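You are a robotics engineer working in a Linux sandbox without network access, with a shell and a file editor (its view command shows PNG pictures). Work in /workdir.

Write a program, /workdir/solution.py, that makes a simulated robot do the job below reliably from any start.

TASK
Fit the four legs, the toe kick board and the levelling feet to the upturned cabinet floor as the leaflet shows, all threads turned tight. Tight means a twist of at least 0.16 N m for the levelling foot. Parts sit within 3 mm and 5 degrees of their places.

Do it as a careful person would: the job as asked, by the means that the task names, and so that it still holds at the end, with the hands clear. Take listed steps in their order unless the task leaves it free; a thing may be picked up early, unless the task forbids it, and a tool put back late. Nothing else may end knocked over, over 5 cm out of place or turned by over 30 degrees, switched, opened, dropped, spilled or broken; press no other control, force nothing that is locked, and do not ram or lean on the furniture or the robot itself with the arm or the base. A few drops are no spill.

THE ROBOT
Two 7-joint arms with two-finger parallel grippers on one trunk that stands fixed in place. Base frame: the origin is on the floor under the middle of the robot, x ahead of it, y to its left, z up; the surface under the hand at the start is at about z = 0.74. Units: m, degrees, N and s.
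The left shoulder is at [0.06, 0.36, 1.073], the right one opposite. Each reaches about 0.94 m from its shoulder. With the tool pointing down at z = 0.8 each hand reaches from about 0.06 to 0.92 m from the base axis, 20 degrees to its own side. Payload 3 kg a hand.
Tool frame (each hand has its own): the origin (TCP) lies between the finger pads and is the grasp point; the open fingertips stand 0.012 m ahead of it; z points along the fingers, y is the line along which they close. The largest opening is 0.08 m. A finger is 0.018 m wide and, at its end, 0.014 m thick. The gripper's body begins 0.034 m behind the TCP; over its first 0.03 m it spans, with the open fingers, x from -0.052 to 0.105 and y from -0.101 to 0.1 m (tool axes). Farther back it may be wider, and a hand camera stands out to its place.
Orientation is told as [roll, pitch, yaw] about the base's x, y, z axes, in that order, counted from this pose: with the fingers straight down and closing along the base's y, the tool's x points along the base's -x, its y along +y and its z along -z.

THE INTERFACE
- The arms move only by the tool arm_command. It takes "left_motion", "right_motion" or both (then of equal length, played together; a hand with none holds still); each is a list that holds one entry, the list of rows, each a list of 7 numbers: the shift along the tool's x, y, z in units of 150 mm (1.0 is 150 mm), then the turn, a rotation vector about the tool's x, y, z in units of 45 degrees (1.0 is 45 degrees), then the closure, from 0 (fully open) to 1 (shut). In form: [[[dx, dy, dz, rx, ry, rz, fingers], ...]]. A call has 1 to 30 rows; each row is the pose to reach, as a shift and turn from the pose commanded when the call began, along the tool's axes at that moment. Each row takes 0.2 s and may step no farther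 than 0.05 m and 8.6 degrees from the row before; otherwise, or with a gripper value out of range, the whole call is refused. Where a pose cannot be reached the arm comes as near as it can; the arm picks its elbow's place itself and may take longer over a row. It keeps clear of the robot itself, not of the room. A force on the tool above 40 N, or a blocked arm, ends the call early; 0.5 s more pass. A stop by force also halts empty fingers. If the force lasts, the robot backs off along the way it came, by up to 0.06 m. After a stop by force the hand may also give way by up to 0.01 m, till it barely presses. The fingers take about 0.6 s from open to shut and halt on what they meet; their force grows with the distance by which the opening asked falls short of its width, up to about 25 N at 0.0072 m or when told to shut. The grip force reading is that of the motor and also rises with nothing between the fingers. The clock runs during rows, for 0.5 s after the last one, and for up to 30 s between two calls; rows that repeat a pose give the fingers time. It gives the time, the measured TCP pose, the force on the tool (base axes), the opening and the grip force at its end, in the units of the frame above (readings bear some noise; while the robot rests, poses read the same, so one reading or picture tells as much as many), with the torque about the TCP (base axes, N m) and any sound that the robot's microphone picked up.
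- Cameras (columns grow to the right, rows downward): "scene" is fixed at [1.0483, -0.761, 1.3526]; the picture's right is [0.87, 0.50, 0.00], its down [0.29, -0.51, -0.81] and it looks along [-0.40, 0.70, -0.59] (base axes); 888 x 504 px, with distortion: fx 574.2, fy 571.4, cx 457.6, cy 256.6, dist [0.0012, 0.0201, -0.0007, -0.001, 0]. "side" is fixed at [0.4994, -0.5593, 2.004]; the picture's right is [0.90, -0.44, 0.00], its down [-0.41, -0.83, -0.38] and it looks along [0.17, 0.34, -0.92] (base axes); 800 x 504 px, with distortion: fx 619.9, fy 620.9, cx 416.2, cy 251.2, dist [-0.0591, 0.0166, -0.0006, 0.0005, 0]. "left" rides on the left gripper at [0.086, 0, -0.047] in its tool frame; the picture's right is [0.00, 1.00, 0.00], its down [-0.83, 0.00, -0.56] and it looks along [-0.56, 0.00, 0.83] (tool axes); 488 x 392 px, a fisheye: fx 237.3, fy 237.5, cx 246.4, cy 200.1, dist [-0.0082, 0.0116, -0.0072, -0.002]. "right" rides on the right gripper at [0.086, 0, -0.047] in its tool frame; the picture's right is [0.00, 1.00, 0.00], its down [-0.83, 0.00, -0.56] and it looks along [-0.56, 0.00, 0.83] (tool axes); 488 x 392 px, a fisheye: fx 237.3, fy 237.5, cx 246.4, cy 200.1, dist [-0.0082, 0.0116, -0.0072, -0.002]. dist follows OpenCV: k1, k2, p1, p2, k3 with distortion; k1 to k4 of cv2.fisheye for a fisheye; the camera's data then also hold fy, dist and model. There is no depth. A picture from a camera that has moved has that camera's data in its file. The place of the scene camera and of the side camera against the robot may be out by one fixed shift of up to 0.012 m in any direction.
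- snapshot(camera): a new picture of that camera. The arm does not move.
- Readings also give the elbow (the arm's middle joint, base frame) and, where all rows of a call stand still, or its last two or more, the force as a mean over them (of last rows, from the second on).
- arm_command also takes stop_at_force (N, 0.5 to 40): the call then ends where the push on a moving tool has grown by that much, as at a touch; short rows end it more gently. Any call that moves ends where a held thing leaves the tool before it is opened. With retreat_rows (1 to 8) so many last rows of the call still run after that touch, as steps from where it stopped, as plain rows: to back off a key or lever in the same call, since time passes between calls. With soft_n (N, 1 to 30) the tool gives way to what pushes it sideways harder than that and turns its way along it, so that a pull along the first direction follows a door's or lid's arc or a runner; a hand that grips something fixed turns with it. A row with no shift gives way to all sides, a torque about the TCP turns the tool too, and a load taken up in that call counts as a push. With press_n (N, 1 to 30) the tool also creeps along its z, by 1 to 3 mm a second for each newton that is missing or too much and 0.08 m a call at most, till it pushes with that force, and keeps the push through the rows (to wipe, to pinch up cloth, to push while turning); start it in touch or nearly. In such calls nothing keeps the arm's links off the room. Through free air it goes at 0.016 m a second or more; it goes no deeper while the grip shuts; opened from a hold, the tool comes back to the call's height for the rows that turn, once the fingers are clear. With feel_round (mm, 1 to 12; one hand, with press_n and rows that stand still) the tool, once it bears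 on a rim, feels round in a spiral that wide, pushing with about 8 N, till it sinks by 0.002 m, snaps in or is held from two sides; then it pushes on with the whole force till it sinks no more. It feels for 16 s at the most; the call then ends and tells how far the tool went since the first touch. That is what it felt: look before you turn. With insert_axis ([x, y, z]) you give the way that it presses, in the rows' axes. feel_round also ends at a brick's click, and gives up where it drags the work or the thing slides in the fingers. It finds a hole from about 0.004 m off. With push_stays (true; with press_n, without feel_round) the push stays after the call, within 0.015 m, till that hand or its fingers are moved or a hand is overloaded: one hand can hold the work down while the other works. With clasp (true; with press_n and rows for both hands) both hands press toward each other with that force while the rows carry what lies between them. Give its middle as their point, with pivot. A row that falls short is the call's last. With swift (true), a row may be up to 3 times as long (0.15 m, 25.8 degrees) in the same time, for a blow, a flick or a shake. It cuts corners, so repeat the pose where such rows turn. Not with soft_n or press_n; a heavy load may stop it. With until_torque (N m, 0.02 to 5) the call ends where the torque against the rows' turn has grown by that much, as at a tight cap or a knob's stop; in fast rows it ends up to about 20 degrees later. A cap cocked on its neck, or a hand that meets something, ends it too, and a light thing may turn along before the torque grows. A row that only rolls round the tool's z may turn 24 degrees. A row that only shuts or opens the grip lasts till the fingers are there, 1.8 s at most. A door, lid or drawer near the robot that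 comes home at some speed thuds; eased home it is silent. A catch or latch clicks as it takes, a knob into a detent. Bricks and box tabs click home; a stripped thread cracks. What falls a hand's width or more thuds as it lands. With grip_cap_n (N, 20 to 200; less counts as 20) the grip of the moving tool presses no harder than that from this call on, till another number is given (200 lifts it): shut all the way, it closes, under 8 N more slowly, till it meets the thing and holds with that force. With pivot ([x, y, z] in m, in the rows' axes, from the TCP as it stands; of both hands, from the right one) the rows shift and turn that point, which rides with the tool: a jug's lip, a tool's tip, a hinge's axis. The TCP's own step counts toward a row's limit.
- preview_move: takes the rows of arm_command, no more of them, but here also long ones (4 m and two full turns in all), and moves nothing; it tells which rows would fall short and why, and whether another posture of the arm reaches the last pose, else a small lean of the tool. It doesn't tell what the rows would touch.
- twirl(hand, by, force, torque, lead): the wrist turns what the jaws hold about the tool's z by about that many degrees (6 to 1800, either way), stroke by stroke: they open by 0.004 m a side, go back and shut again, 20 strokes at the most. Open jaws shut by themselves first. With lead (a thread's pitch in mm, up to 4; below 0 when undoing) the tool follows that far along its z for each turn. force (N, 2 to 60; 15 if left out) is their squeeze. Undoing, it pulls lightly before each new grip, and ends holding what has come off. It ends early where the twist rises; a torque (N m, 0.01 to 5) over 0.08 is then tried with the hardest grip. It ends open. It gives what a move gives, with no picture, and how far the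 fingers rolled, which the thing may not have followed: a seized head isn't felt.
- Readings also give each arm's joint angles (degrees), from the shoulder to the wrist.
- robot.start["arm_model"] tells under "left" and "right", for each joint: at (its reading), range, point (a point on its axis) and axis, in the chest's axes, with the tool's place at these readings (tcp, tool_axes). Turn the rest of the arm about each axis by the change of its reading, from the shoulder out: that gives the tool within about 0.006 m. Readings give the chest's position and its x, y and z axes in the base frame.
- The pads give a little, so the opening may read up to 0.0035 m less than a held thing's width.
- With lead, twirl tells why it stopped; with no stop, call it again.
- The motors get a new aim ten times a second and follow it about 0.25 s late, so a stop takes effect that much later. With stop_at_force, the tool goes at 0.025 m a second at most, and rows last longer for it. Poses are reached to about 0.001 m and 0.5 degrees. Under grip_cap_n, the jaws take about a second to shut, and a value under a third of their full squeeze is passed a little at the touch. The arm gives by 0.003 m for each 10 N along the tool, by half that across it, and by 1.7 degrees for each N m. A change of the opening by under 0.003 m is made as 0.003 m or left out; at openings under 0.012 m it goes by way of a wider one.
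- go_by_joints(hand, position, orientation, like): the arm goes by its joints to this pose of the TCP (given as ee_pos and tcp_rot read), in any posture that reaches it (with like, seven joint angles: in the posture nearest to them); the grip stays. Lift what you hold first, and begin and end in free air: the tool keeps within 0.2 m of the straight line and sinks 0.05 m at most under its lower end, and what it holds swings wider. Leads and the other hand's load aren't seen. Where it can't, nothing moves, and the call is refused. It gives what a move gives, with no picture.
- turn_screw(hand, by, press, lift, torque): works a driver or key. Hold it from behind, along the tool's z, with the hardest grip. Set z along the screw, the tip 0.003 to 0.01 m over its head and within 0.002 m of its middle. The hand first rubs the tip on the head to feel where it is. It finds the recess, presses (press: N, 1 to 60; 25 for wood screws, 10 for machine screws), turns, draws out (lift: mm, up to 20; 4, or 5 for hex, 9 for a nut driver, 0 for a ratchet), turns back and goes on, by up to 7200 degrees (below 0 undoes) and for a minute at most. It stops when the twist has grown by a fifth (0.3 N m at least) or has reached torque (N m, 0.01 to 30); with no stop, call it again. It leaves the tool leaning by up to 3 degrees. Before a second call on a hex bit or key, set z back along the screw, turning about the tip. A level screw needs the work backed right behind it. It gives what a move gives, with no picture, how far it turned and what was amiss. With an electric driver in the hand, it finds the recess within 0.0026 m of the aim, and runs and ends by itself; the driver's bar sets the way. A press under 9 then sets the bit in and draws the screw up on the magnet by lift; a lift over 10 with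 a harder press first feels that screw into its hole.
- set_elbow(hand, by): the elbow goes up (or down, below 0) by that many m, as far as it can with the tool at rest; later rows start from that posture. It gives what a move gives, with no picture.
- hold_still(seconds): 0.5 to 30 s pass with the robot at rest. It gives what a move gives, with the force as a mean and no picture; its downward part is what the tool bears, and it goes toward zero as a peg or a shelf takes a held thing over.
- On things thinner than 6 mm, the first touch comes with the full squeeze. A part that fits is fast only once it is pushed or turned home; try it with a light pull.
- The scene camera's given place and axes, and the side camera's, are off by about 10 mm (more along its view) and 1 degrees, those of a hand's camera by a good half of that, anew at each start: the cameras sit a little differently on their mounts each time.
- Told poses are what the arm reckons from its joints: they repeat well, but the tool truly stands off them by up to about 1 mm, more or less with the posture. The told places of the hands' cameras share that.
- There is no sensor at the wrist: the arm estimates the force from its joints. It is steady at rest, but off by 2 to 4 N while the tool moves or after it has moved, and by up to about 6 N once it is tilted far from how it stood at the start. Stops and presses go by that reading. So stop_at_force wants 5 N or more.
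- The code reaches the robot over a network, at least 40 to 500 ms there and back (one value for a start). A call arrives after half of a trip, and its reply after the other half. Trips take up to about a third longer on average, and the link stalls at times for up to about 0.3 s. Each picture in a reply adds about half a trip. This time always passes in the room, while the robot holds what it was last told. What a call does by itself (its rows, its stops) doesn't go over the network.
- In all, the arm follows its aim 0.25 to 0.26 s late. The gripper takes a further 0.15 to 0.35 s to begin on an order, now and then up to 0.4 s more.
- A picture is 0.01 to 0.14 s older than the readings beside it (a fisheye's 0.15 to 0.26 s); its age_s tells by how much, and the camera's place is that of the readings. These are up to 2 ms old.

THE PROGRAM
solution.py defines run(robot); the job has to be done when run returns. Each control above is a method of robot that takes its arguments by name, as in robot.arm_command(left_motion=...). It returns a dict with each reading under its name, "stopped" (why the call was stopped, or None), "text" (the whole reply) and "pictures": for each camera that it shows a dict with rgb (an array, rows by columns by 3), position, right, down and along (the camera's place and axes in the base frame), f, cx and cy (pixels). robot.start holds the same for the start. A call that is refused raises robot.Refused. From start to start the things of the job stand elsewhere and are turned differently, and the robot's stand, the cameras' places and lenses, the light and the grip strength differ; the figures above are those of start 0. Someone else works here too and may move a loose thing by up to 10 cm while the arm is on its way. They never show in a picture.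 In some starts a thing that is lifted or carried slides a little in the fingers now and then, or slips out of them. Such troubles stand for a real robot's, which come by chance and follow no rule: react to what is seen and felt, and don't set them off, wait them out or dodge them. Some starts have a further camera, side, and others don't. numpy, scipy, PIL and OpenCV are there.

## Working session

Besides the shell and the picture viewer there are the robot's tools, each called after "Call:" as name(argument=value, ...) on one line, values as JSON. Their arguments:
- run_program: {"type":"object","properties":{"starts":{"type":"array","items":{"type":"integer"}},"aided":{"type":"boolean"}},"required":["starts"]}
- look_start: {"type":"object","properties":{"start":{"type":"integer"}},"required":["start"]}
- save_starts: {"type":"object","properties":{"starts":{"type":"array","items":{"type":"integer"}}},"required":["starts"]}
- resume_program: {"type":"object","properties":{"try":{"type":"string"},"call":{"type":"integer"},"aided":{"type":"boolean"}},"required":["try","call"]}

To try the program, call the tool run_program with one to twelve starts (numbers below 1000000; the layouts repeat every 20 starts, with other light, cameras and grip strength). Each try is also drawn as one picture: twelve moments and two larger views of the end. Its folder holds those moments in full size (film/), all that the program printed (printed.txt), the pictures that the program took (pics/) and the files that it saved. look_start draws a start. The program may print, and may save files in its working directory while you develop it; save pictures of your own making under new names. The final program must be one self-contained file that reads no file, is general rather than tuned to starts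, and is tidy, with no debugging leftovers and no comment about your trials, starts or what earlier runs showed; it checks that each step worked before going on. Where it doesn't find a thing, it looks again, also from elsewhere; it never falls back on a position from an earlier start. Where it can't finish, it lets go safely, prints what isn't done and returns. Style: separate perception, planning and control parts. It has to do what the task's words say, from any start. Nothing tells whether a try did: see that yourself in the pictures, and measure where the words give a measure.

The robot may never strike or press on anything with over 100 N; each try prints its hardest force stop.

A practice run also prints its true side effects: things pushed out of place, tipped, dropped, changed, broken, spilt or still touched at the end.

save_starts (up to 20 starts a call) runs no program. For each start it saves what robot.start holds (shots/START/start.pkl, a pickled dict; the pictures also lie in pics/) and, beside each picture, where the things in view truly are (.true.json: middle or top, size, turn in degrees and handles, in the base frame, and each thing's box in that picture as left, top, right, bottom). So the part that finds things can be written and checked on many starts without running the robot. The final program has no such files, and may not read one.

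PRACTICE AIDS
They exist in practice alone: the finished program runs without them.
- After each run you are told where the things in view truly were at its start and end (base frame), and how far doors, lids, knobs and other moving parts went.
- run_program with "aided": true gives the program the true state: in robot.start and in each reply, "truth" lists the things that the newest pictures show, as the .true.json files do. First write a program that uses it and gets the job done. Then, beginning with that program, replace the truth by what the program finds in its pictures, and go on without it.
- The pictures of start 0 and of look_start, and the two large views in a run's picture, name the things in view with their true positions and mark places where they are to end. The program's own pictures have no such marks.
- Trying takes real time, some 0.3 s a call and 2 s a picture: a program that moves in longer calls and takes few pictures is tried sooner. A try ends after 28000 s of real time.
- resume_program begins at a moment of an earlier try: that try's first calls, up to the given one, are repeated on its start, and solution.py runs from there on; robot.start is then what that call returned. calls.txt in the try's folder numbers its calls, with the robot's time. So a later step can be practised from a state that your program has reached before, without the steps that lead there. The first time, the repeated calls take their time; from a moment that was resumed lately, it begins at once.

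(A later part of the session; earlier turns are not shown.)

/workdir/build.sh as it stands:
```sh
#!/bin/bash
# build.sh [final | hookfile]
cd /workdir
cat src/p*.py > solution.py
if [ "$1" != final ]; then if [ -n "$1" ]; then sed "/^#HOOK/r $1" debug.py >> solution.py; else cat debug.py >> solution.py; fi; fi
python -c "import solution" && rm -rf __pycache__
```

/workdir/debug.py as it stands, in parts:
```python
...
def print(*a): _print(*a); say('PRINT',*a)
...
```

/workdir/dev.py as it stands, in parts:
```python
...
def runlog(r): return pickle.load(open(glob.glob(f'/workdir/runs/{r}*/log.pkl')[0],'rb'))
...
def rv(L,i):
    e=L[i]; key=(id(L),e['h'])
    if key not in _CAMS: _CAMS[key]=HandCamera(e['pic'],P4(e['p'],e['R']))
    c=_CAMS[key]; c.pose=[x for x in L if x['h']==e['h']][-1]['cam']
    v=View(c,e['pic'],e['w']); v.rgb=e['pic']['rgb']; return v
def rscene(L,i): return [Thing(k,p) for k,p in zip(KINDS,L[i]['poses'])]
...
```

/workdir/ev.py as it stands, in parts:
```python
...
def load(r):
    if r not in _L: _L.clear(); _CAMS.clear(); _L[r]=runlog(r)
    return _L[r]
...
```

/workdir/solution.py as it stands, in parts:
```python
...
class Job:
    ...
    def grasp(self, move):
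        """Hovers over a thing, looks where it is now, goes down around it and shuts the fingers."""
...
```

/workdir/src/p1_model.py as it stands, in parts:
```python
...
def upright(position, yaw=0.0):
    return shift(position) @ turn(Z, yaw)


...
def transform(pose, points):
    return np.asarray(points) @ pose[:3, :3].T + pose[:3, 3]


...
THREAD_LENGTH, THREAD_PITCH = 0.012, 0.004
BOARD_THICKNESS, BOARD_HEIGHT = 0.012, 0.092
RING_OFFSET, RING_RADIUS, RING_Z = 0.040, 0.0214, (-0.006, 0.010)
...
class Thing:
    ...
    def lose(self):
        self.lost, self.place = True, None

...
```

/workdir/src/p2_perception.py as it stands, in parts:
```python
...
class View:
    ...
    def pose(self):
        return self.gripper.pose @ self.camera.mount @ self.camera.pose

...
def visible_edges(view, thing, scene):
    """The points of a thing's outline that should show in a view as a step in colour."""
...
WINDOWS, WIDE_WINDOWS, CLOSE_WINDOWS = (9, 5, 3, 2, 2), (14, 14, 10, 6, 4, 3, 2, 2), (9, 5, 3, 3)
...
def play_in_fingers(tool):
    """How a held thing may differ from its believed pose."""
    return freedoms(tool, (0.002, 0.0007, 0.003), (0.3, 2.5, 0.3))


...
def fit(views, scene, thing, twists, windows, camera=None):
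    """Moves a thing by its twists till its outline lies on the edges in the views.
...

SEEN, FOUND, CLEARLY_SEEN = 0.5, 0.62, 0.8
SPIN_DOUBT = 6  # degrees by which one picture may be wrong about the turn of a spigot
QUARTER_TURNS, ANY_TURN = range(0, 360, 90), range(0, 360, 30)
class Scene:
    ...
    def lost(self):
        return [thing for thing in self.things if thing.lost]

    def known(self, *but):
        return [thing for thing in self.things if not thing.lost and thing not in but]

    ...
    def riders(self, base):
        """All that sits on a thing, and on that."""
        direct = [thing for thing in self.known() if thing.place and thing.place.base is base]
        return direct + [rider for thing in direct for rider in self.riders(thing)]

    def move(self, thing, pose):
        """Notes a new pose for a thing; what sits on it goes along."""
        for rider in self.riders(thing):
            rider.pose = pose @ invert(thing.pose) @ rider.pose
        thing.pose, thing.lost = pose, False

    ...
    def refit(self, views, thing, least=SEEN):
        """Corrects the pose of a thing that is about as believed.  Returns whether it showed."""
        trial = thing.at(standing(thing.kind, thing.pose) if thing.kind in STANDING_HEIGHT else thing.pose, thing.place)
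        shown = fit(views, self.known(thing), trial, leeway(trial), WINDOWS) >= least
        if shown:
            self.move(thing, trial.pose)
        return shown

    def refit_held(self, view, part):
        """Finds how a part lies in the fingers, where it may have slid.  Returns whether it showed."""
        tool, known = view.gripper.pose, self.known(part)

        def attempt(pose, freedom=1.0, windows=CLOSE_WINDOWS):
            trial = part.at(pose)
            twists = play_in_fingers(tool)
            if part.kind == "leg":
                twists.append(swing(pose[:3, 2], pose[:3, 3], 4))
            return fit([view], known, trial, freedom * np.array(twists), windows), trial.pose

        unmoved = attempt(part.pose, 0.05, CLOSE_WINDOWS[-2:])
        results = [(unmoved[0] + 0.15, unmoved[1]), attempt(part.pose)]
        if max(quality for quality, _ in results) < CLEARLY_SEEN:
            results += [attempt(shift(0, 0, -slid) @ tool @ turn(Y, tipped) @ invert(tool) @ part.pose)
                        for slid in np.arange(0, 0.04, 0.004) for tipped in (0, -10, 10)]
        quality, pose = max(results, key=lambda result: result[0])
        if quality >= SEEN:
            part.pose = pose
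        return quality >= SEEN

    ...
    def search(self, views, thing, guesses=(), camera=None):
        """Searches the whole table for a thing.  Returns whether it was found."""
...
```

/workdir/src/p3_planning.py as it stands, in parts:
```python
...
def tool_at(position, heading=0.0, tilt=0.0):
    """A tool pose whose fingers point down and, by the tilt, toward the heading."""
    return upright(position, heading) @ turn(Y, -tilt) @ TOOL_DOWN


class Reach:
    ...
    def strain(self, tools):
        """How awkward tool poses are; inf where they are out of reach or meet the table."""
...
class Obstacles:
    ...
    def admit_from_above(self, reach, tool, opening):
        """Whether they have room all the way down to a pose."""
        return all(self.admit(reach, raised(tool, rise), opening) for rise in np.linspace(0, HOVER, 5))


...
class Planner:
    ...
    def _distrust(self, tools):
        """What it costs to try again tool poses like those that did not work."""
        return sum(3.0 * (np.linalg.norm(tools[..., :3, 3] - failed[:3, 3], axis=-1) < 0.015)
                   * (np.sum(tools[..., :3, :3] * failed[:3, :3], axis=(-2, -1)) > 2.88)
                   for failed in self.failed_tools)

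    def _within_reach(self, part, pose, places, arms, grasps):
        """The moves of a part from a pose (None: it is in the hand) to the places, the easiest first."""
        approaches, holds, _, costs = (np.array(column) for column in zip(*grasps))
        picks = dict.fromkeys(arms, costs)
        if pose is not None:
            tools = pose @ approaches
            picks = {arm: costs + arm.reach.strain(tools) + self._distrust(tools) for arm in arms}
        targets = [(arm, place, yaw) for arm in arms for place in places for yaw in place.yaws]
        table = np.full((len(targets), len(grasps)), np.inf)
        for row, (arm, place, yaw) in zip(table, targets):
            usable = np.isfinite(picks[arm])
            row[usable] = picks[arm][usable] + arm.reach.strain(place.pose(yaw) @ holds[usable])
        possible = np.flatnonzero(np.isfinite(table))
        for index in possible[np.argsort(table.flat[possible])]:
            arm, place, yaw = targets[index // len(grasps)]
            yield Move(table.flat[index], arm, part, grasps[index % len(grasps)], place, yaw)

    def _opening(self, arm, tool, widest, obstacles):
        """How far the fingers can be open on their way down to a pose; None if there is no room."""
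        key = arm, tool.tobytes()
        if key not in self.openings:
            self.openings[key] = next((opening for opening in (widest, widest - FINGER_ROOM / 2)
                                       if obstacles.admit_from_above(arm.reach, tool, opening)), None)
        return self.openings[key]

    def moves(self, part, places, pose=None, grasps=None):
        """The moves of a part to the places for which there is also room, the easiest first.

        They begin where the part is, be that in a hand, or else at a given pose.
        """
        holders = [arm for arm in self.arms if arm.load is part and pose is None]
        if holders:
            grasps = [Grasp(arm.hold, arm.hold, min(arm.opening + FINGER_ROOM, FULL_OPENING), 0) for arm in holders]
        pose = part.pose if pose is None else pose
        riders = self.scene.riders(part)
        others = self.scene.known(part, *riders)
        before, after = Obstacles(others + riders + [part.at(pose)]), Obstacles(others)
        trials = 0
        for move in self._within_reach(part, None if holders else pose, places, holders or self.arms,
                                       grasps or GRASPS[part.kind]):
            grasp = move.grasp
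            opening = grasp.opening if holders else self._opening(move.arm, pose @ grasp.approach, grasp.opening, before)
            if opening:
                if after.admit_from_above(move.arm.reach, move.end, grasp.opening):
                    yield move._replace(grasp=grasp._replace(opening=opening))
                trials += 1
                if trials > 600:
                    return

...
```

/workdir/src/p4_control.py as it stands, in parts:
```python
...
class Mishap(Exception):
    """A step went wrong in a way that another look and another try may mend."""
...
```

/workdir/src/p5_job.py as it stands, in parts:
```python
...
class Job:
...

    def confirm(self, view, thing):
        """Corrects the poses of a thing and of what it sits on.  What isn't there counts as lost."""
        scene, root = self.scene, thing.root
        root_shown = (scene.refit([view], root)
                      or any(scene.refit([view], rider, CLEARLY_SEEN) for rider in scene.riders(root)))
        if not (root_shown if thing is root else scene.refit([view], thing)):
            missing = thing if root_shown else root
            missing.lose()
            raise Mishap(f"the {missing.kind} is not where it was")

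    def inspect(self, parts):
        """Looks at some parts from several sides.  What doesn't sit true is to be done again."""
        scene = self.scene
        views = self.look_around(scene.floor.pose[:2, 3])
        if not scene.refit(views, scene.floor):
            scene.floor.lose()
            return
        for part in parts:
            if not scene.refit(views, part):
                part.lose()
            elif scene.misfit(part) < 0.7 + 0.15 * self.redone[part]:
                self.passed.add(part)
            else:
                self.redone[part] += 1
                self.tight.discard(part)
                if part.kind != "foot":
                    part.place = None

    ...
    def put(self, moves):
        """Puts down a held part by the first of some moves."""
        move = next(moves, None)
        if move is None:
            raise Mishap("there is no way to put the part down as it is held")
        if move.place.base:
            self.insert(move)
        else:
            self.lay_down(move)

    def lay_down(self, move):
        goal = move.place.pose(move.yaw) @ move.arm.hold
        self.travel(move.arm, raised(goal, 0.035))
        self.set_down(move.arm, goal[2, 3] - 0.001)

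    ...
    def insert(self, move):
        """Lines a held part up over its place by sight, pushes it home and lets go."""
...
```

View /workdir/pics/m.png

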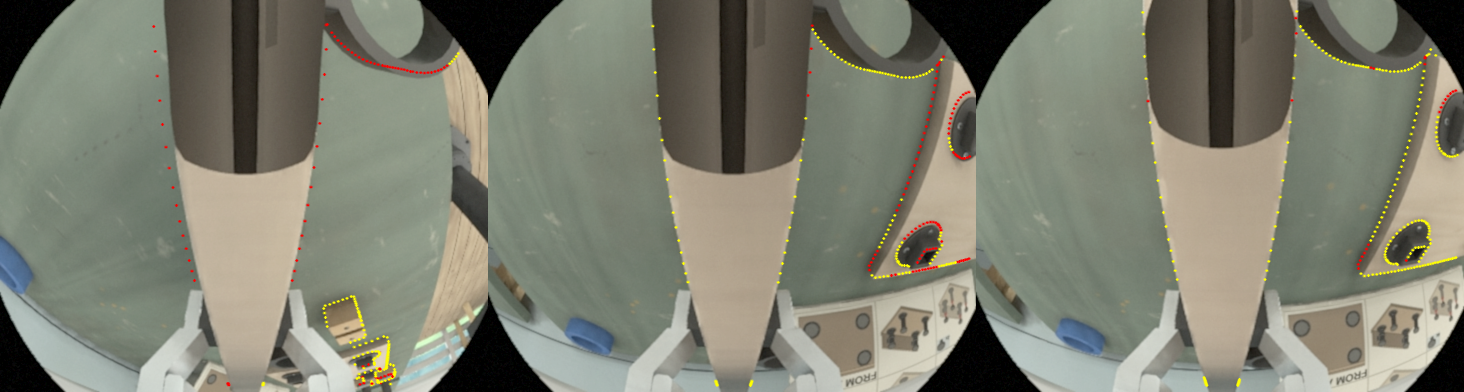

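```bash
cd /workdir && python - <<'E'
p='src/p5_job.py'; s=open(p).read()
a=s.index("    def confirm(self"); b=s.index("    def inspect(self")
s=s[:a]+'''    def confirm(self, view, thing):
        """Corrects the poses of a thing and of what it sits on.  What isn't there counts as lost."""
        for checked in dict.fromkeys([thing.root, thing]):
            if self.scene.is_missing(view, checked):
                checked.lose()
                raise Mishap(f"the {checked.kind} is not where it was")

'''+s[b:]
s=s.replace('''        if move.place.base:
            self.insert(move)
        else:
            self.lay_down(move)
''','''        try:
            (self.insert if move.place.base else self.lay_down)(move)
        except Mishap:
            if move.arm.load:
                self.planner.failed_tools.append(move.end)
            raise
''')
open(p,'w').write(s)
p='src/p2_perception.py'; s=open(p).read()
s=s.replace('''    def refit_held(self''','''    def is_missing(self, view, thing):
        """Whether a thing should show in a view and neither it nor a part on it does.  Corrects what shows."""
        if self.refit([view], thing) or len(visible_edges(view, thing, self.known(thing)).points) < FEW_EDGES:
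            return False
        return not any(self.refit([view], rider, CLEARLY_SEEN) for rider in self.riders(thing))

    def refit_held(self''')
s=s.replace("SEEN, FOUND, CLEARLY_SEEN = 0.5, 0.62, 0.8\n","SEEN, FOUND, CLEARLY_SEEN = 0.5, 0.62, 0.8  # shares of the expected edges that show\nFEW_EDGES = 20\n")
open(p,'w').write(s)
p='src/p3_planning.py'; s=open(p).read()
s=s.replace('''            row[usable] = picks[arm][usable] + arm.reach.strain(place.pose(yaw) @ holds[usable])
''','''            tools = place.pose(yaw) @ holds[usable]
            row[usable] = picks[arm][usable] + arm.reach.strain(tools) + self._distrust(tools)
''')
open(p,'w').write(s)
E
cat > t25.py <<'E'
# how many edges are expected for things in the confirm views
import re,glob
from dev import *
for r in ('021_start7','022_start8'):
    L=runlog(r); out={}
    for line in open(f'runs/{r}/out.txt'):
        m=re.search(r'v(\d+) refit (\w+) (\w+) q([\d.]+)/1 \[\s*([-\d.]+)\s+([-\d.]+)',line)
        if m:
            i=int(m[1]); S=[t for t,l in zip(rscene(L,i),L[i]['lost']) if not l]; c=np.array([float(m[5]),float(m[6])])/1e3
            C=[t for t in S if t.kind==m[2]]
            if C: t=min(C,key=lambda t:np.linalg.norm(t.pose[:2,3]-c)); out.setdefault(m[2],[]).append((len(visible_edges(rv(L,i),t,S).points),float(m[4])))
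    for k,v in out.items(): print(r,k,sorted(v)[:12],'minq',sorted(v,key=lambda x:x[1])[:4])
E
python t25.py
```

```text
021_start7 floor [(151, 0.97), (161, 0.97), (174, 0.97), (178, 0.98), (179, 0.78), (180, 0.96), (180, 0.98), (183, 0.78), (184, 0.77), (189, 0.84), (191, 0.84), (193, 0.85)] minq [(184, 0.77), (179, 0.78), (183, 0.78), (234, 0.81)]
021_start7 rack [(17, 0.85), (118, 0.94), (124, 0.98), (159, 0.98), (205, 0.92), (208, 0.99), (307, 0.89), (314, 0.99), (348, 0.95)] minq [(17, 0.85), (307, 0.89), (205, 0.92), (118, 0.94)]
021_start7 leg [(18, 0.91), (37, 0.95), (44, 0.85), (47, 0.95), (49, 0.94), (54, 0.95), (55, 0.89), (59, 0.95), (61, 0.82), (62, 0.94), (64, 0.93), (71, 0.96)] minq [(61, 0.82), (86, 0.85), (44, 0.85), (55, 0.89)]
021_start7 holder [(158, 0.95)] minq [(158, 0.95)]
021_start7 board [(144, 0.81), (144, 0.81), (146, 0.79), (164, 0.93), (169, 0.89), (172, 0.96), (174, 0.92), (175, 0.91), (335, 0.88)] minq [(146, 0.79), (144, 0.81), (144, 0.81), (335, 0.88)]
021_start7 foot [(11, 0.81), (31, 0.83), (57, 0.93), (61, 0.86), (64, 0.91), (68, 0.85), (68, 0.86), (68, 0.92), (68, 0.94), (70, 0.96), (71, 0.89), (71, 0.91)] minq [(11, 0.81), (31, 0.83), (68, 0.85), (61, 0.86)]
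022_start8 floor [(52, 0.97), (57, 0.97), (71, 0.96), (72, 0.96), (74, 0.95), (107, 0.94), (112, 0.92), (121, 0.95), (130, 0.89), (136, 0.9), (139, 0.93), (155, 0.91)] minq [(178, 0.75), (187, 0.77), (187, 0.81), (267, 0.85)]
022_start8 rack [(0, 0.0), (0, 0.0), (0, 0.0), (0, 0.0), (0, 0.0), (22, 0.9), (75, 0.99), (115, 0.99), (116, 0.99), (119, 0.97), (123, 0.91), (123, 0.94)] minq [(0, 0.0), (0, 0.0), (0, 0.0), (0, 0.0)]
022_start8 leg [(18, 0.92), (42, 0.87), (47, 0.84), (55, 0.9), (57, 0.93), (59, 0.89), (59, 0.95), (61, 0.82), (63, 0.91), (71, 0.93), (72, 0.91), (72, 0.95)] minq [(92, 0.78), (89, 0.81), (61, 0.82), (47, 0.84)]
022_start8 holder [(134, 0.95)] minq [(134, 0.95)]
022_start8 board [(96, 0.93), (136, 0.92), (210, 0.97), (235, 0.97), (257, 0.93), (288, 0.99)] minq [(136, 0.92), (257, 0.93), (96, 0.93), (210, 0.97)]
022_start8 foot [(48, 0.92), (65, 0.81), (67, 0.94), (68, 0.93), (70, 0.95), (73, 0.89), (74, 0.93), (77, 0.95), (78, 0.89), (79, 0.67), (81, 0.72), (91, 0.84)] minq [(92, 0.51), (79, 0.67), (81, 0.72), (65, 0.81)]
```

```bash
cd /workdir && sed -i '/^from scipy.ndimage import uniform_filter$/d' src/p1_model.py && ./build.sh final && awk 'length>120{print FILENAME":"FNR": "$0}' src/*.py; python - <<'E'
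import ast,re
s=open('/workdir/solution.py').read(); t=ast.parse(s); names=set()
for n in ast.walk(t):
    if isinstance(n,(ast.FunctionDef,ast.ClassDef)): names.add(n.name)
    if isinstance(n,ast.Name) and isinstance(n.ctx,ast.Store): names.add(n.id)
    if isinstance(n,ast.Attribute) and isinstance(n.ctx,ast.Store): names.add(n.attr)
    if isinstance(n,ast.alias): names.add(n.asname or n.name)
print([n for n in names if len(re.findall(r'\b'+n+r'\b',s))<2])
E
wc -l solution.py
```

```text
src/p2_perception.py:612:         kept, turned = (fit([view], self.known(board), trial, play_in_fingers(view.gripper.pose), CLOSE_WINDOWS + (2, 2))
src/p3_planning.py:73:         for turned, tilt, height in ((80 * self.side, 0, 0.93), (0, 0, 0.99), (0, 28, 0.95), (-95 * self.side, 0, 0.93)):
src/p3_planning.py:75:             pose = tool_at(transform(upright([*centre[:2], height], heading), (-0.05 - 0.004 * tilt, 0, 0)), heading, tilt)
src/p3_planning.py:277:             opening = grasp.opening if holders else self._opening(move.arm, pose @ grasp.approach, grasp.opening, before)
['BOARD_THICKNESS', 'run']
1877 solution.py
```

```bash
cd /workdir && python - <<'E'
p='src/p1_model.py'; s=open(p).read()
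s=s.replace("BOARD_THICKNESS, BOARD_HEIGHT = 0.012, 0.092","BOARD_HEIGHT = 0.092")
open(p,'w').write(s)
p='src/p2_perception.py'; s=open(p).read()
s=s.replace('''        kept, turned = (fit([view], self.known(board), trial, play_in_fingers(view.gripper.pose), CLOSE_WINDOWS + (2, 2))
                        for trial in trials)
''','''        twists = play_in_fingers(view.gripper.pose)
        kept, turned = (fit([view], self.known(board), trial, twists, CLOSE_WINDOWS + (2, 2)) for trial in trials)
''')
open(p,'w').write(s)
p='src/p3_planning.py'; s=open(p).read()
s=s.replace('''        for turned, tilt, height in ((80 * self.side, 0, 0.93), (0, 0, 0.99), (0, 28, 0.95), (-95 * self.side, 0, 0.93)):
            heading = self.heading(centre) + turned
            pose = tool_at(transform(upright([*centre[:2], height], heading), (-0.05 - 0.004 * tilt, 0, 0)), heading, tilt)
''','''        for turned, tilt, height in ((80, 0, 0.93), (0, 0, 0.99), (0, 28, 0.95), (-95, 0, 0.93)):
            facing = upright([*centre[:2], height], self.heading(centre) + turned * self.side)
            pose = facing @ tool_at((-0.05 - 0.004 * tilt, 0, 0), 0, tilt)
''')
s=s.replace('''            grasp = move.grasp
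            opening = grasp.opening if holders else self._opening(move.arm, pose @ grasp.approach, grasp.opening, before)
            if opening:
                if after.admit_from_above(move.arm.reach, move.end, grasp.opening):
''','''            arm, grasp = move.arm, move.grasp
            opening = grasp.opening if holders else self._opening(arm, pose @ grasp.approach, grasp.opening, before)
            if opening:
                if after.admit_from_above(arm.reach, move.end, grasp.opening):
''')
open(p,'w').write(s)
E
./build.sh final; awk 'length>120' solution.py; grep -n "^def \|^class \|^# ==" solution.py | wc -l
```

```text
76
```

Call:
run_program(starts=[101,102,103,104])

```text
start 101: the program ran to its end; ended at 1018 s after 316 calls; force stops 0; side effects: none; picture: runs/025_start101/film.png
truly, at the start (base frame, m): cabinet floor middle [0.788, -0.225, 0.76], turned -88.0 degrees; cabinet leg middle [0.655, 0.135, 0.798], turned -90.0 degrees; cabinet leg middle [0.725, 0.135, 0.798], turned -90.0 degrees; cabinet leg middle [0.795, 0.135, 0.798], turned -90.0 degrees; cabinet leg middle [0.865, 0.135, 0.798], turned -90.0 degrees; toe kick board middle [0.76, -0.472, 0.794], turned -180.0 degrees; levelling foot middle [0.655, 0.065, 0.765], turned -90.0 degrees; levelling foot middle [0.725, 0.065, 0.765], turned -90.0 degrees; levelling foot middle [0.795, 0.065, 0.765], turned -90.0 degrees; levelling foot middle [0.865, 0.065, 0.765], turned -90.0 degrees
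truly, at the end (base frame, m): cabinet floor middle [0.699, -0.216, 0.76], turned -91.0 degrees; cabinet leg middle [0.772, -0.323, 0.808], turned -91.0 degrees; cabinet leg middle [0.621, -0.32, 0.808], turned -91.0 degrees; cabinet leg middle [0.626, -0.11, 0.808], turned -91.0 degrees; cabinet leg middle [0.776, -0.113, 0.808], turned -91.0 degrees; toe kick board middle [0.786, -0.218, 0.804], turned -91.0 degrees; levelling foot middle [0.621, -0.32, 0.848], turned -121.0 degrees; levelling foot middle [0.772, -0.323, 0.848], turned -121.0 degrees; levelling foot middle [0.626, -0.11, 0.848], turned -150.0 degrees; levelling foot middle [0.776, -0.113, 0.848], turned -91.0 degrees

start 102: the program ran to its end; ended at 987 s after 319 calls; force stops 0; side effects: none; picture: runs/025_start102/film.png
truly, at the start (base frame, m): cabinet floor middle [0.752, -0.207, 0.76], turned -85.0 degrees; cabinet leg middle [0.655, 0.135, 0.798], turned -90.0 degrees; cabinet leg middle [0.725, 0.135, 0.798], turned -90.0 degrees; cabinet leg middle [0.795, 0.135, 0.798], turned -90.0 degrees; cabinet leg middle [0.865, 0.135, 0.798], turned -90.0 degrees; toe kick board middle [0.76, -0.472, 0.794], turned -180.0 degrees; levelling foot middle [0.655, 0.065, 0.765], turned -90.0 degrees; levelling foot middle [0.725, 0.065, 0.765], turned -90.0 degrees; levelling foot middle [0.795, 0.065, 0.765], turned -90.0 degrees; levelling foot middle [0.865, 0.065, 0.765], turned -90.0 degrees
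truly, at the end (base frame, m): cabinet floor middle [0.701, -0.213, 0.76], turned -91.0 degrees; cabinet leg middle [0.625, -0.318, 0.808], turned -89.0 degrees; cabinet leg middle [0.775, -0.32, 0.808], turned -91.0 degrees; cabinet leg middle [0.628, -0.108, 0.808], turned -91.0 degrees; cabinet leg middle [0.778, -0.109, 0.808], turned -90.0 degrees; toe kick board middle [0.789, -0.214, 0.804], turned -91.0 degrees; levelling foot middle [0.625, -0.318, 0.848], turned -118.0 degrees; levelling foot middle [0.775, -0.32, 0.848], turned -121.0 degrees; levelling foot middle [0.778, -0.109, 0.848], turned -86.0 degrees; levelling foot middle [0.628, -0.108, 0.848], turned -89.0 degrees
Trying again: the foot left the fingers

start 103: the program ran to its end; ended at 656 s after 272 calls; force stops 0; side effects: cl foot1 on the floor; picture: runs/025_start103/film.png
truly, at the start (base frame, m): cabinet floor middle [0.764, -0.153, 0.76], turned -103.0 degrees; cabinet leg middle [0.655, 0.135, 0.798], turned -90.0 degrees; cabinet leg middle [0.725, 0.135, 0.798], turned -90.0 degrees; cabinet leg middle [0.795, 0.135, 0.798], turned -90.0 degrees; cabinet leg middle [0.865, 0.135, 0.798], turned -90.0 degrees; toe kick board middle [0.76, -0.472, 0.794], turned -180.0 degrees; levelling foot middle [0.655, 0.065, 0.765], turned -90.0 degrees; levelling foot middle [0.725, 0.065, 0.765], turned -90.0 degrees; levelling foot middle [0.795, 0.065, 0.765], turned -90.0 degrees; levelling foot middle [0.865, 0.065, 0.765], turned -90.0 degrees
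truly, at the end (base frame, m): cabinet floor middle [0.696, -0.202, 0.76], turned -90.0 degrees; cabinet leg middle [0.771, -0.308, 0.808], turned -90.0 degrees; cabinet leg middle [0.621, -0.307, 0.808], turned -90.0 degrees; cabinet leg middle [0.622, -0.096, 0.808], turned -90.0 degrees; cabinet leg middle [0.772, -0.098, 0.808], turned -90.0 degrees; toe kick board middle [0.784, -0.204, 0.804], turned -90.0 degrees; levelling foot middle [-0.124, -0.448, 0.017], turned -13.0 degrees; levelling foot middle [0.725, 0.065, 0.765], turned -90.0 degrees; levelling foot middle [0.795, 0.065, 0.765], turned -90.0 degrees; levelling foot middle [0.865, 0.065, 0.765], turned -90.0 degrees
Trying again: the foot left the fingers
Not done, since a foot is not to be found: 4 x foot

start 104: the program ran to its end; ended at 978 s after 323 calls; force stops 0; side effects: none; picture: runs/025_start104/film.png
truly, at the start (base frame, m): cabinet floor middle [0.819, -0.199, 0.76], turned -79.0 degrees; cabinet leg middle [0.655, 0.135, 0.798], turned -90.0 degrees; cabinet leg middle [0.725, 0.135, 0.798], turned -90.0 degrees; cabinet leg middle [0.795, 0.135, 0.798], turned -90.0 degrees; cabinet leg middle [0.865, 0.135, 0.798], turned -90.0 degrees; toe kick board middle [0.76, -0.473, 0.794], turned 180.0 degrees; levelling foot middle [0.655, 0.065, 0.765], turned -90.0 degrees; levelling foot middle [0.725, 0.065, 0.765], turned -90.0 degrees; levelling foot middle [0.795, 0.065, 0.765], turned -90.0 degrees; levelling foot middle [0.865, 0.065, 0.765], turned -90.0 degrees
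truly, at the end (base frame, m): cabinet floor middle [0.701, -0.214, 0.76], turned -90.0 degrees; cabinet leg middle [0.625, -0.319, 0.808], turned -90.0 degrees; cabinet leg middle [0.775, -0.32, 0.808], turned -91.0 degrees; cabinet leg middle [0.626, -0.109, 0.808], turned -91.0 degrees; cabinet leg middle [0.776, -0.11, 0.808], turned -89.0 degrees; toe kick board middle [0.788, -0.215, 0.804], turned -90.0 degrees; levelling foot middle [0.625, -0.319, 0.848], turned -119.0 degrees; levelling foot middle [0.775, -0.32, 0.848], turned -119.0 degrees; levelling foot middle [0.626, -0.109, 0.848], turned -151.0 degrees; levelling foot middle [0.776, -0.11, 0.848], turned -90.0 degrees
Trying again: the foot does not lie in the fingers as it should
Trying another way: the foot does not lie in the fingers as it should
Trying another way: there is no way to put the part down as it is held
```

View /workdir/runs/025_start103/film.png

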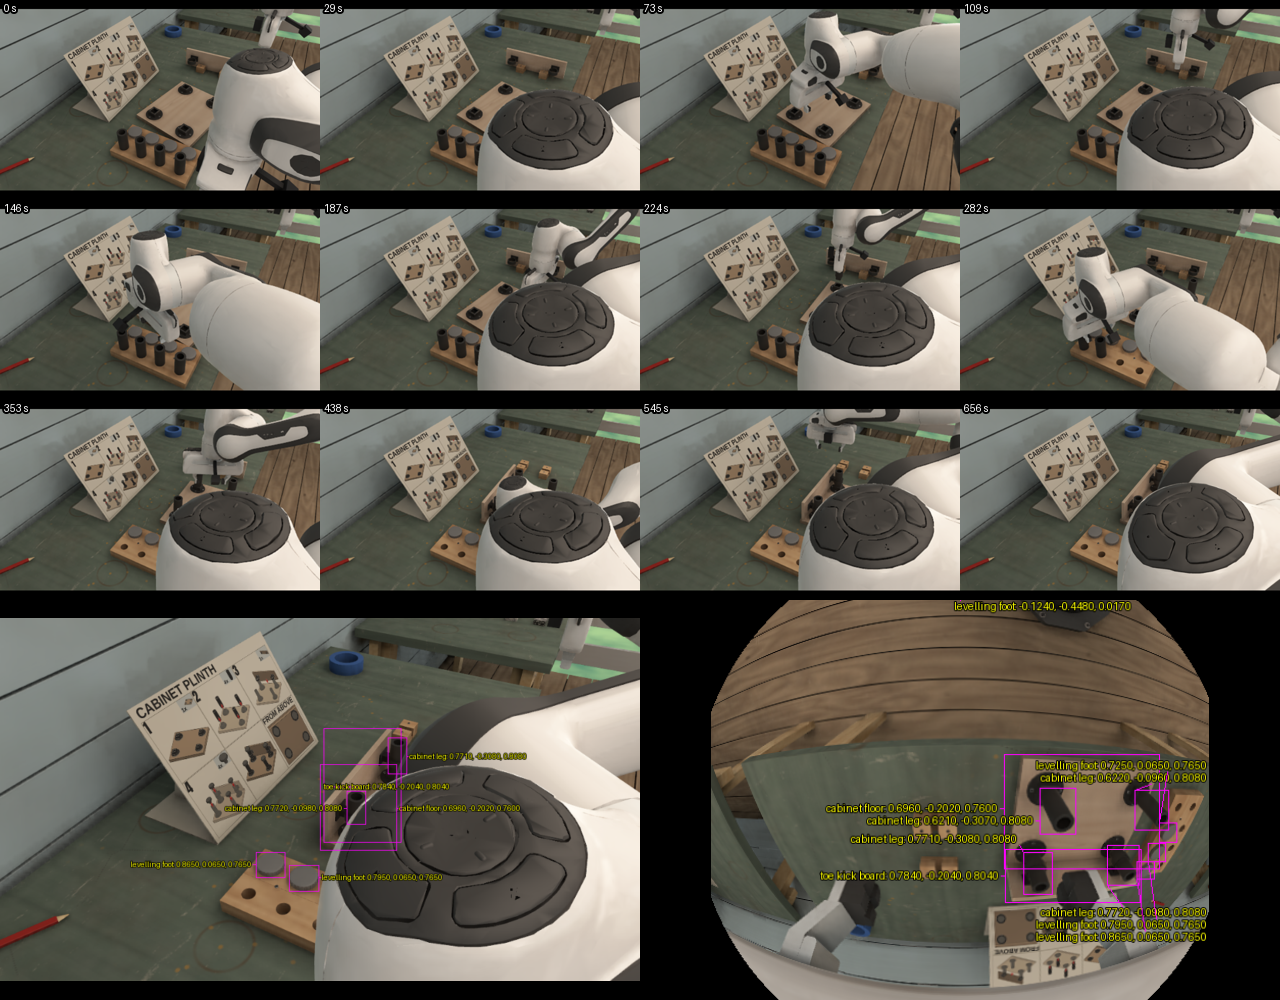

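```bash
cd /workdir; sed -n 178,215p runs/025_start103/calls.txt | tr '\n' ';'; ls runs/025_start103/pics | sed -n 1,400p | tr '\n' ' ' | cut -c1-2500; ls runs/025_start103/film
```

```text
178 403.1 s arm_command;179 405.2 s arm_command;180 405.5 s snapshot;181 410.0 s arm_command;182 413.5 s arm_command;183 413.8 s snapshot;184 418.1 s arm_command;185 418.4 s snapshot;186 421.2 s arm_command;187 421.6 s snapshot;188 426.4 s arm_command;189 426.8 s snapshot;190 427.9 s preview_move;191 432.7 s arm_command;192 433.1 s snapshot;193 434.9 s arm_command;194 438.2 s arm_command;195 440.1 s arm_command;196 442.6 s arm_command;197 442.9 s snapshot;198 446.4 s arm_command;199 447.9 s arm_command;200 449.9 s arm_command;201 454.2 s arm_command;202 454.5 s snapshot;203 458.8 s arm_command;204 459.1 s snapshot;205 462.0 s arm_command;206 462.3 s snapshot;207 467.1 s arm_command;208 467.5 s snapshot;209 475.1 s arm_command;210 478.9 s arm_command;211 479.2 s snapshot;212 483.5 s arm_command;213 483.8 s snapshot;214 486.7 s arm_command;215 487.0 s snapshot;000_left.json 000_left.png 000_right.json 000_right.png 000_scene.json 000_scene.png 000_side.json 000_side.png 004_right.json 004_right.png 006_right.json 006_right.png 009_right.json 009_right.png 012_right.json 012_right.png 018_left.json 018_left.png 020_left.json 020_left.png 023_left.json 023_left.png 026_left.json 026_left.png 030_left.json 030_left.png 033_left.json 033_left.png 035_left.json 035_left.png 038_left.json 038_left.png 042_right.json 042_right.png 045_right.json 045_right.png 047_right.json 047_right.png 050_right.json 050_right.png 054_left.json 054_left.png 057_left.json 057_left.png 059_left.json 059_left.png 062_left.json 062_left.png 066_right.json 066_right.png 069_right.json 069_right.png 071_right.json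 071_right.png 073_right.json 073_right.png 078_right.json 078_right.png 086_right.json 086_right.png 089_right.json 089_right.png 095_right.json 095_right.png 098_right.json 098_right.png 100_right.json 100_right.png 105_right.json 105_right.png 109_right.json 109_right.png 112_right.json 112_right.png 118_right.json 118_right.png 120_right.json 120_right.png 122_right.json 122_right.png 129_right.json 129_right.png 132_right.json 132_right.png 137_left.json 137_left.png 142_left.json 142_left.png 144_left.json 144_left.png 147_left.json 147_left.png 152_left.json 152_left.png 155_left.json 155_left.png 158_left.json 158_left.png 164_left.json 164_left.png 166_left.json 166_left.png 168_left.json 168_left.png 175_left.json 175_left.png 178_left.json 178_left.png 183_right.json 183_right.png 185_right.json 185_right.png 187_right.json 187_right.png 189_right.json 189_right.png 193_right.json 193_right.png 198_right.json 198_right.png 201_right.json 201_right.png 203_right.json 203_right.png 209_right.json 209_right.png 213_right.json 213_right.png 217_right.json 217_right.png 219_right.json 219_right.png 221_right.json 221_right.png 223_right.json 223_right.png 226_right.json 226_right.png 232_right.json 232_right.png 237_right.json 237_right.png 239_right.json 239_right.png 242_right.json 242_right.png 244_right.json 244_right.png 247_right.json 247_right.png 249_right.json 249_right.png 252_right.json 252_right.png 254_right.json 254_right.png 257_left.json 257_left.png 259_left.json 259_left.png 262_left.json 262_left.png 264_left.json 264_left.png 267_right.json 267_right.png 269_right.json 269_right.png 271_right.json 271_right.png 274_right.json 274_right.png 277_left.json 277_left.png 279_left.json 279_left.png 281_left.jso
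00_0s.png
01_29s.png
02_73s.png
03_109s.png
04_146s.png
05_187s.png
06_224s.png
07_282s.png
08_353s.png
09_438s.png
10_545s.png
11_656s.png
```

```bash
cd /workdir && for f in runs/0*/out.txt; do grep -H -B3 -A12 "left the tool" $f | grep -E "left the tool|held|search.*True|MOVE" | cut -c1-210 | sed 's/  */ /g; s/out.txt//; s/runs.//'; done 2>/dev/null | head -70; echo; grep -h -A3 INJECT runs/019*/out.txt runs/022*/out.txt | grep -c INJECT
```

```text
011_start14/:at[0.76, -0.501, 0.95] t 165.9 right [0.7602, -0.5013, 0.9483] [0.0, 0.0, 0.1] F [0.1, -1.5, 0.3] Mz 0.01 w 0.0 22.6 stopped in row 4 (right hand): the held thing left the tool; the com
011_start15/:at[0.655, 0.135, 0.94] t 43.6 right [0.6552, 0.1347, 0.9415] [0.1, -0.1, 0.1] F [-0.6, -1.6, 2.8] Mz -0.1 w 0.0 29.0 stopped in row 4 (right hand): the held thing left the tool; the com
011_start15/:at[0.6405, -0.106, 0.93] t 243.4 left [0.6771, -0.0668, 0.9308] [-0.1, -0.2, 0.0] F [0.0, 1.7, 0.3] Mz -0.09 w 0.0 26.3 stopped in row 5 (left hand): the held thing left the tool; the c
011_start26/:at[0.76, -0.501, 0.95] t 204.9 right [0.76, -0.5012, 0.9511] [0.0, 0.2, 0.0] F [0.2, -0.2, -1.1] Mz -0.29 w 0.0 34.7 stopped in row 4 (right hand): the held thing left the tool; the com
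013_start3/- 186.3 v26 held leg True q0.80/1 [867.4 134.8 829.4] err[ 2.4 -0.2 -0.6] y1.2/-90 t0.6/0 in tool [15.3 0.1 48.1]
013_start3/: 189.3 92 arm_command {} [0.7808, -0.0667, 0.8815] F [0.4, -0.7, -0.2] w 0.0 ['stopped in row 10 (left hand): the held thing left the tool; the commanded pose is now the measured one
013_start3/- 235.5 v34 search leg True q0.62/11 [833.5 -16.3 755.1] err[ 1.5 5.7 -1.9] y158.5/-71 t89.5/90 
020_start14/- 295.4 v49 held foot True q0.96/2 [654.8 66. 800. ] err[-0.2 1. -0. ] y-0.4/-89 t0.6/0 in tool [-2.8 0.3 17. ]
020_start14/: 297.0 167 arm_command {} [0.6534, 0.0654, 0.8827] F [-1.8, 0.1, -0.1] w 0.0381 ['stopped in row 4 (right hand): the held thing left the tool; the commanded pose is now the measured
020_start14/- 320.9 v53 search foot True q0.95/17 [655.2 63. 765. ] err[-0.8 -2. 0. ] y-175.8/-76 t2.9/0 
020_start14/- 329.1 MOVE call 180 foot right cost 0.10 [654.5 63.8 783.9] tilt 0 roll -51 -> [ 768.8 -324.1 878.4] tilt 1 roll -48 leg
020_start14/- 342.8 v55 held foot True q0.96/2 [655.5 66. 802.9] err[-0.5 1. -0.1] y-0.3/-76 t0.3/0 in tool [-2.1 0.1 13.9]
020_start14/- 348.1 v56 held foot True q0.65/32 [ 769.7 -324.4 901. ] err[0.7 1.6 0. ] y-30.3/-106 t1.3/2 in tool [-2.1 0.1 14. ]
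020_start26/- 442.3 v65 held board True q0.90/2 [ 759.9 -474.5 832.9] err[-0.1 -0.5 0.9] y-179.1/-180 t0.7/1 in tool [-0.3 -0.3 25.8]
020_start26/: 445.9 217 arm_command {} [0.774, -0.4129, 0.9589] F [0.2, -1.4, 1.1] w 0.0 ['heard: thud', 'stopped in row 10 (right hand): the held thing left the tool; the commanded pose is now 
020_start26/- 642.4 v91 held board True q0.93/2 [ 791.4 -455.5 810.5] err[ 0.4 -0.5 1.5] y165.2/165 t28.3/28 in tool [ 0.6 -0.3 24.7]
020_start26/: 645.3 286 arm_command {} [0.7894, -0.4691, 0.9515] F [0.4, -0.9, -0.6] w 0.0 ['stopped in row 6 (right hand): the held thing left the tool; the commanded pose is now the measured o
020_start26/- 666.6 v95 search board True q0.89/24 [ 826.3 -428. 771.6] err[ 0.3 1. -0.4] y-23.4/156 t48.9/131 
020_start26/- 693.6 v99 search board True q0.94/22 [ 826.8 -428.8 772.3] err[0.8 0.2 0.3] y156.4/156 t131.3/131 
020_start26/- 693.6 MOVE call 306 DRAG board right [ 822. -439.8 839.9] [ 837. -465.8 839.9]
022_start8/- 189.2 v25 held leg True q0.96/2 [725.7 135.7 830.1] err[0.7 0.7 0.1] y0.3/-90 t0.3/0 in tool [ 8.6 0.3 47.8]
022_start8/: 193.3 76 arm_command {} [0.766, -0.239, 0.8806] F [1.1, -0.7, -0.4] w 0.0 ['stopped in row 14 (right hand): the held thing left the tool; the commanded pose is now the measured one'
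022_start8/- 214.4 v29 search leg True q-1.00/0 [ 757.1 -175.7 803.3] err[-0.9 1.3 0.3] y97.5/-90 t0.3/0 
022_start8/- 214.4 MOVE call 87 leg right cost 0.00 [ 757. -175.7 823.3] tilt 0 roll -52 -> [ 773.6 -317.4 828.4] tilt 0 roll -50 floor
022_start8/- 233.6 v31 held leg True q0.97/2 [ 758.5 -176.3 838.2] err[0.5 0.7 0.2] y93.6/-90 t0.4/0 in tool [ 0.1 -0.7 47.5]
022_start8/- 236.9 v32 held leg True q0.96/2 [ 773.6 -317.3 855.6] err[0.6 0.7 0.6] y88.5/-94 t0.6/1 in tool [ 0.1 -0.7 47.4]
022_start8/- 358.1 v49 held leg True q0.91/32 [865.2 135.1 814.1] err[0.2 0.1 0.1] y0.3/-89 t0.3/0 in tool [17. -0.2 64.2]
022_start8/: 362.0 161 arm_command {} [0.6684, -0.067, 0.9028] F [1.1, 0.2, -1.2] w 0.0 ['stopped in row 12 (left hand): the held thing left the tool; the commanded pose is now the measured one'
022_start8/- 388.0 v53 search leg True q-1.00/0 [726.4 -13.7 768.5] err[-1.6 1.3 0.5] y21.4/4 t66.2/65 
022_start8/- 388.0 MOVE call 173 leg right cost 4.49 [724.7 7.3 781.9] tilt 28 roll 3 -> [ 627.5 -106.5 833.3] tilt 40 roll 11 floor
022_start8/- 405.7 v55 held leg True q0.73/2 [728.8 -12.2 804.2] err[0.8 2.8 1.2] y22.1/4 t66.1/65 in tool [31. -0.7 43. ]
022_start8/- 412.7 v56 held leg True q0.96/2 [ 629.3 -102.3 855.9] err[-0.7 0.7 0.9] y-92.2/-95 t1.0/1 in tool [30.1 -0.1 44.1]

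25
```

```bash
cd /workdir && cat > t26.py <<'E'
import glob,re,pickle,numpy as np
for f in sorted(glob.glob('runs/0*/out.txt')):
    ev=[]
    for l in open(f):
        m=re.search(r'^\s*([\d.]+) INJECT (leg|foot|board) \d+ \d+ \[(.*)\]',l)
        if m: ev.append((float(m[1]),m[2],np.array(m[3].split(),float),'inj'))
        m=re.search(r'^\s*([\d.]+) .*arm_command \{.*\} \[(.*?)\] F.*left the tool',l)
        if m: ev.append((float(m[1]),None,np.array(m[2].split(','),float)*1e3,'REAL'))
    if not ev: continue
    try: L=pickle.load(open(f.replace('out.txt','log.pkl'),'rb'))
    except Exception: continue
    for t,kind,p,how in ev:
        before=[e for e in L if e['t']<t-.01 and e.get('truth')]
        if not before: continue
        b=before[-1]
        if kind is None and b.get('load') is not None: kind=(['floor','rack','holder','board']+['leg']*4+['foot']*4)[b['load']]
        aft=[x for e in [e for e in L if e['t']>t][:8] for x in (e.get('truth') or []) if kind and kind in x['name']]
        old=[x['centre'] for e in before[-6:] for x in e['truth'] if kind and kind in x['name']]
        new=[x for x in aft if min([np.linalg.norm(np.subtract(x['centre'],o)) for o in old]+[1])>.006]
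        print(f[5:-8],how,kind,np.round(p),'->',(np.round(np.array(new[-1]['centre'])*1e3),new[-1]['tilt'],'dist',round(np.hypot(*(np.array(new[-1]['centre'][:2])*1e3-p[:2])))) if new else None)
E
python t26.py | sed 's/array//; s/\. / /g'
```

```text
013_start3 REAL leg [781 -67 882.] -> (([832., -22., 757.]), 90, 'dist', 68)
019_start4 inj leg [ 746 -215  880.] -> (([ 617., -230.,  775.]), 90, 'dist', 130)
019_start4 inj leg [ 644 -215  884.] -> (([ 621., -310.,  831.]), 1, 'dist', 98)
019_start4 inj leg [679 -21 880.] -> (([696., -24., 766.]), 74, 'dist', 17)
019_start4 inj leg [668 -52 883.] -> (([726.,   6., 785.]), 0, 'dist', 83)
019_start5 inj leg [ 771 -304  874.] -> (([ 643., -208.,  803.]), 0, 'dist', 160)
019_start5 inj leg [ 627 -270  880.] -> (([ 619., -305.,  831.]), 0, 'dist', 36)
019_start5 inj leg [718  32 880.] -> (([757.,  82., 793.]), 77, 'dist', 64)
019_start5 inj leg [717  -4 892.] -> (([757.,  82., 793.]), 77, 'dist', 95)
019_start5 inj board [ 785 -351  957.] -> (([ 769., -343.,  765.]), 36, 'dist', 18)
019_start6 inj leg [647  32 880.] -> (([ 658., -159.,  803.]), 0, 'dist', 191)
019_start6 inj leg [ 645 -216  879.] -> (([ 623., -313.,  832.]), 0, 'dist', 99)
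019_start6 inj leg [662 -50 880.] -> (([677.,   8., 757.]), 90, 'dist', 60)
019_start6 inj leg [719  -8 881.] -> (([677.,   8., 757.]), 90, 'dist', 45)
020_start14 REAL foot [653  65 883.] -> (([ 775., -327.,  878.]), 2, 'dist', 411)
020_start26 REAL board [ 774 -413  959.] -> (([ 779., -441.,  773.]), 64, 'dist', 29)
020_start26 REAL board [ 789 -469  952.] -> (([ 826., -429.,  772.]), 131, 'dist', 54)
022_start11 inj leg [ 770 -100  878.] -> (([771., -99., 830.]), 0, 'dist', 1)
022_start11 inj board [ 775 -411  958.] -> (([ 783., -206.,  865.]), 0, 'dist', 205)
022_start11 inj foot [652  30 921.] -> (([ 621., -311.,  878.]), 1, 'dist', 342)
022_start11 inj foot [831  11 924.] -> (([867., 114., 786.]), 64, 'dist', 109)
022_start8 REAL leg [ 766 -239  881.] -> (([ 773., -318.,  832.]), 1, 'dist', 79)
022_start8 inj leg [ 628 -104  882.] -> (([ 779., -109.,  831.]), 1, 'dist', 151)
022_start8 REAL leg [668 -67 903.] -> (([ 629., -104.,  831.]), 1, 'dist', 54)
022_start8 inj board [ 817 -213  958.] -> (([ 895., -262.,  774.]), 90, 'dist', 92)
022_start8 inj foot [ 759 -212  924.] -> (([ 680., -642.,  758.]), 180, 'dist', 437)
022_start8 inj foot [ 778 -110  922.] -> (([674.,  11., 757.]), 56, 'dist', 160)
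022_start9 inj leg [ 775 -115  878.] -> (([748.,  -6., 757.]), 90, 'dist', 113)
022_start9 inj board [ 773 -431  960.] -> (([ 788., -219.,  863.]), 1, 'dist', 213)
022_start9 inj foot [725  65 888.] -> (([ 774., -324.,  878.]), 0, 'dist', 392)
022_start9 inj foot [794  65 925.] -> (([ 626., -111.,  878.]), 1, 'dist', 243)
```

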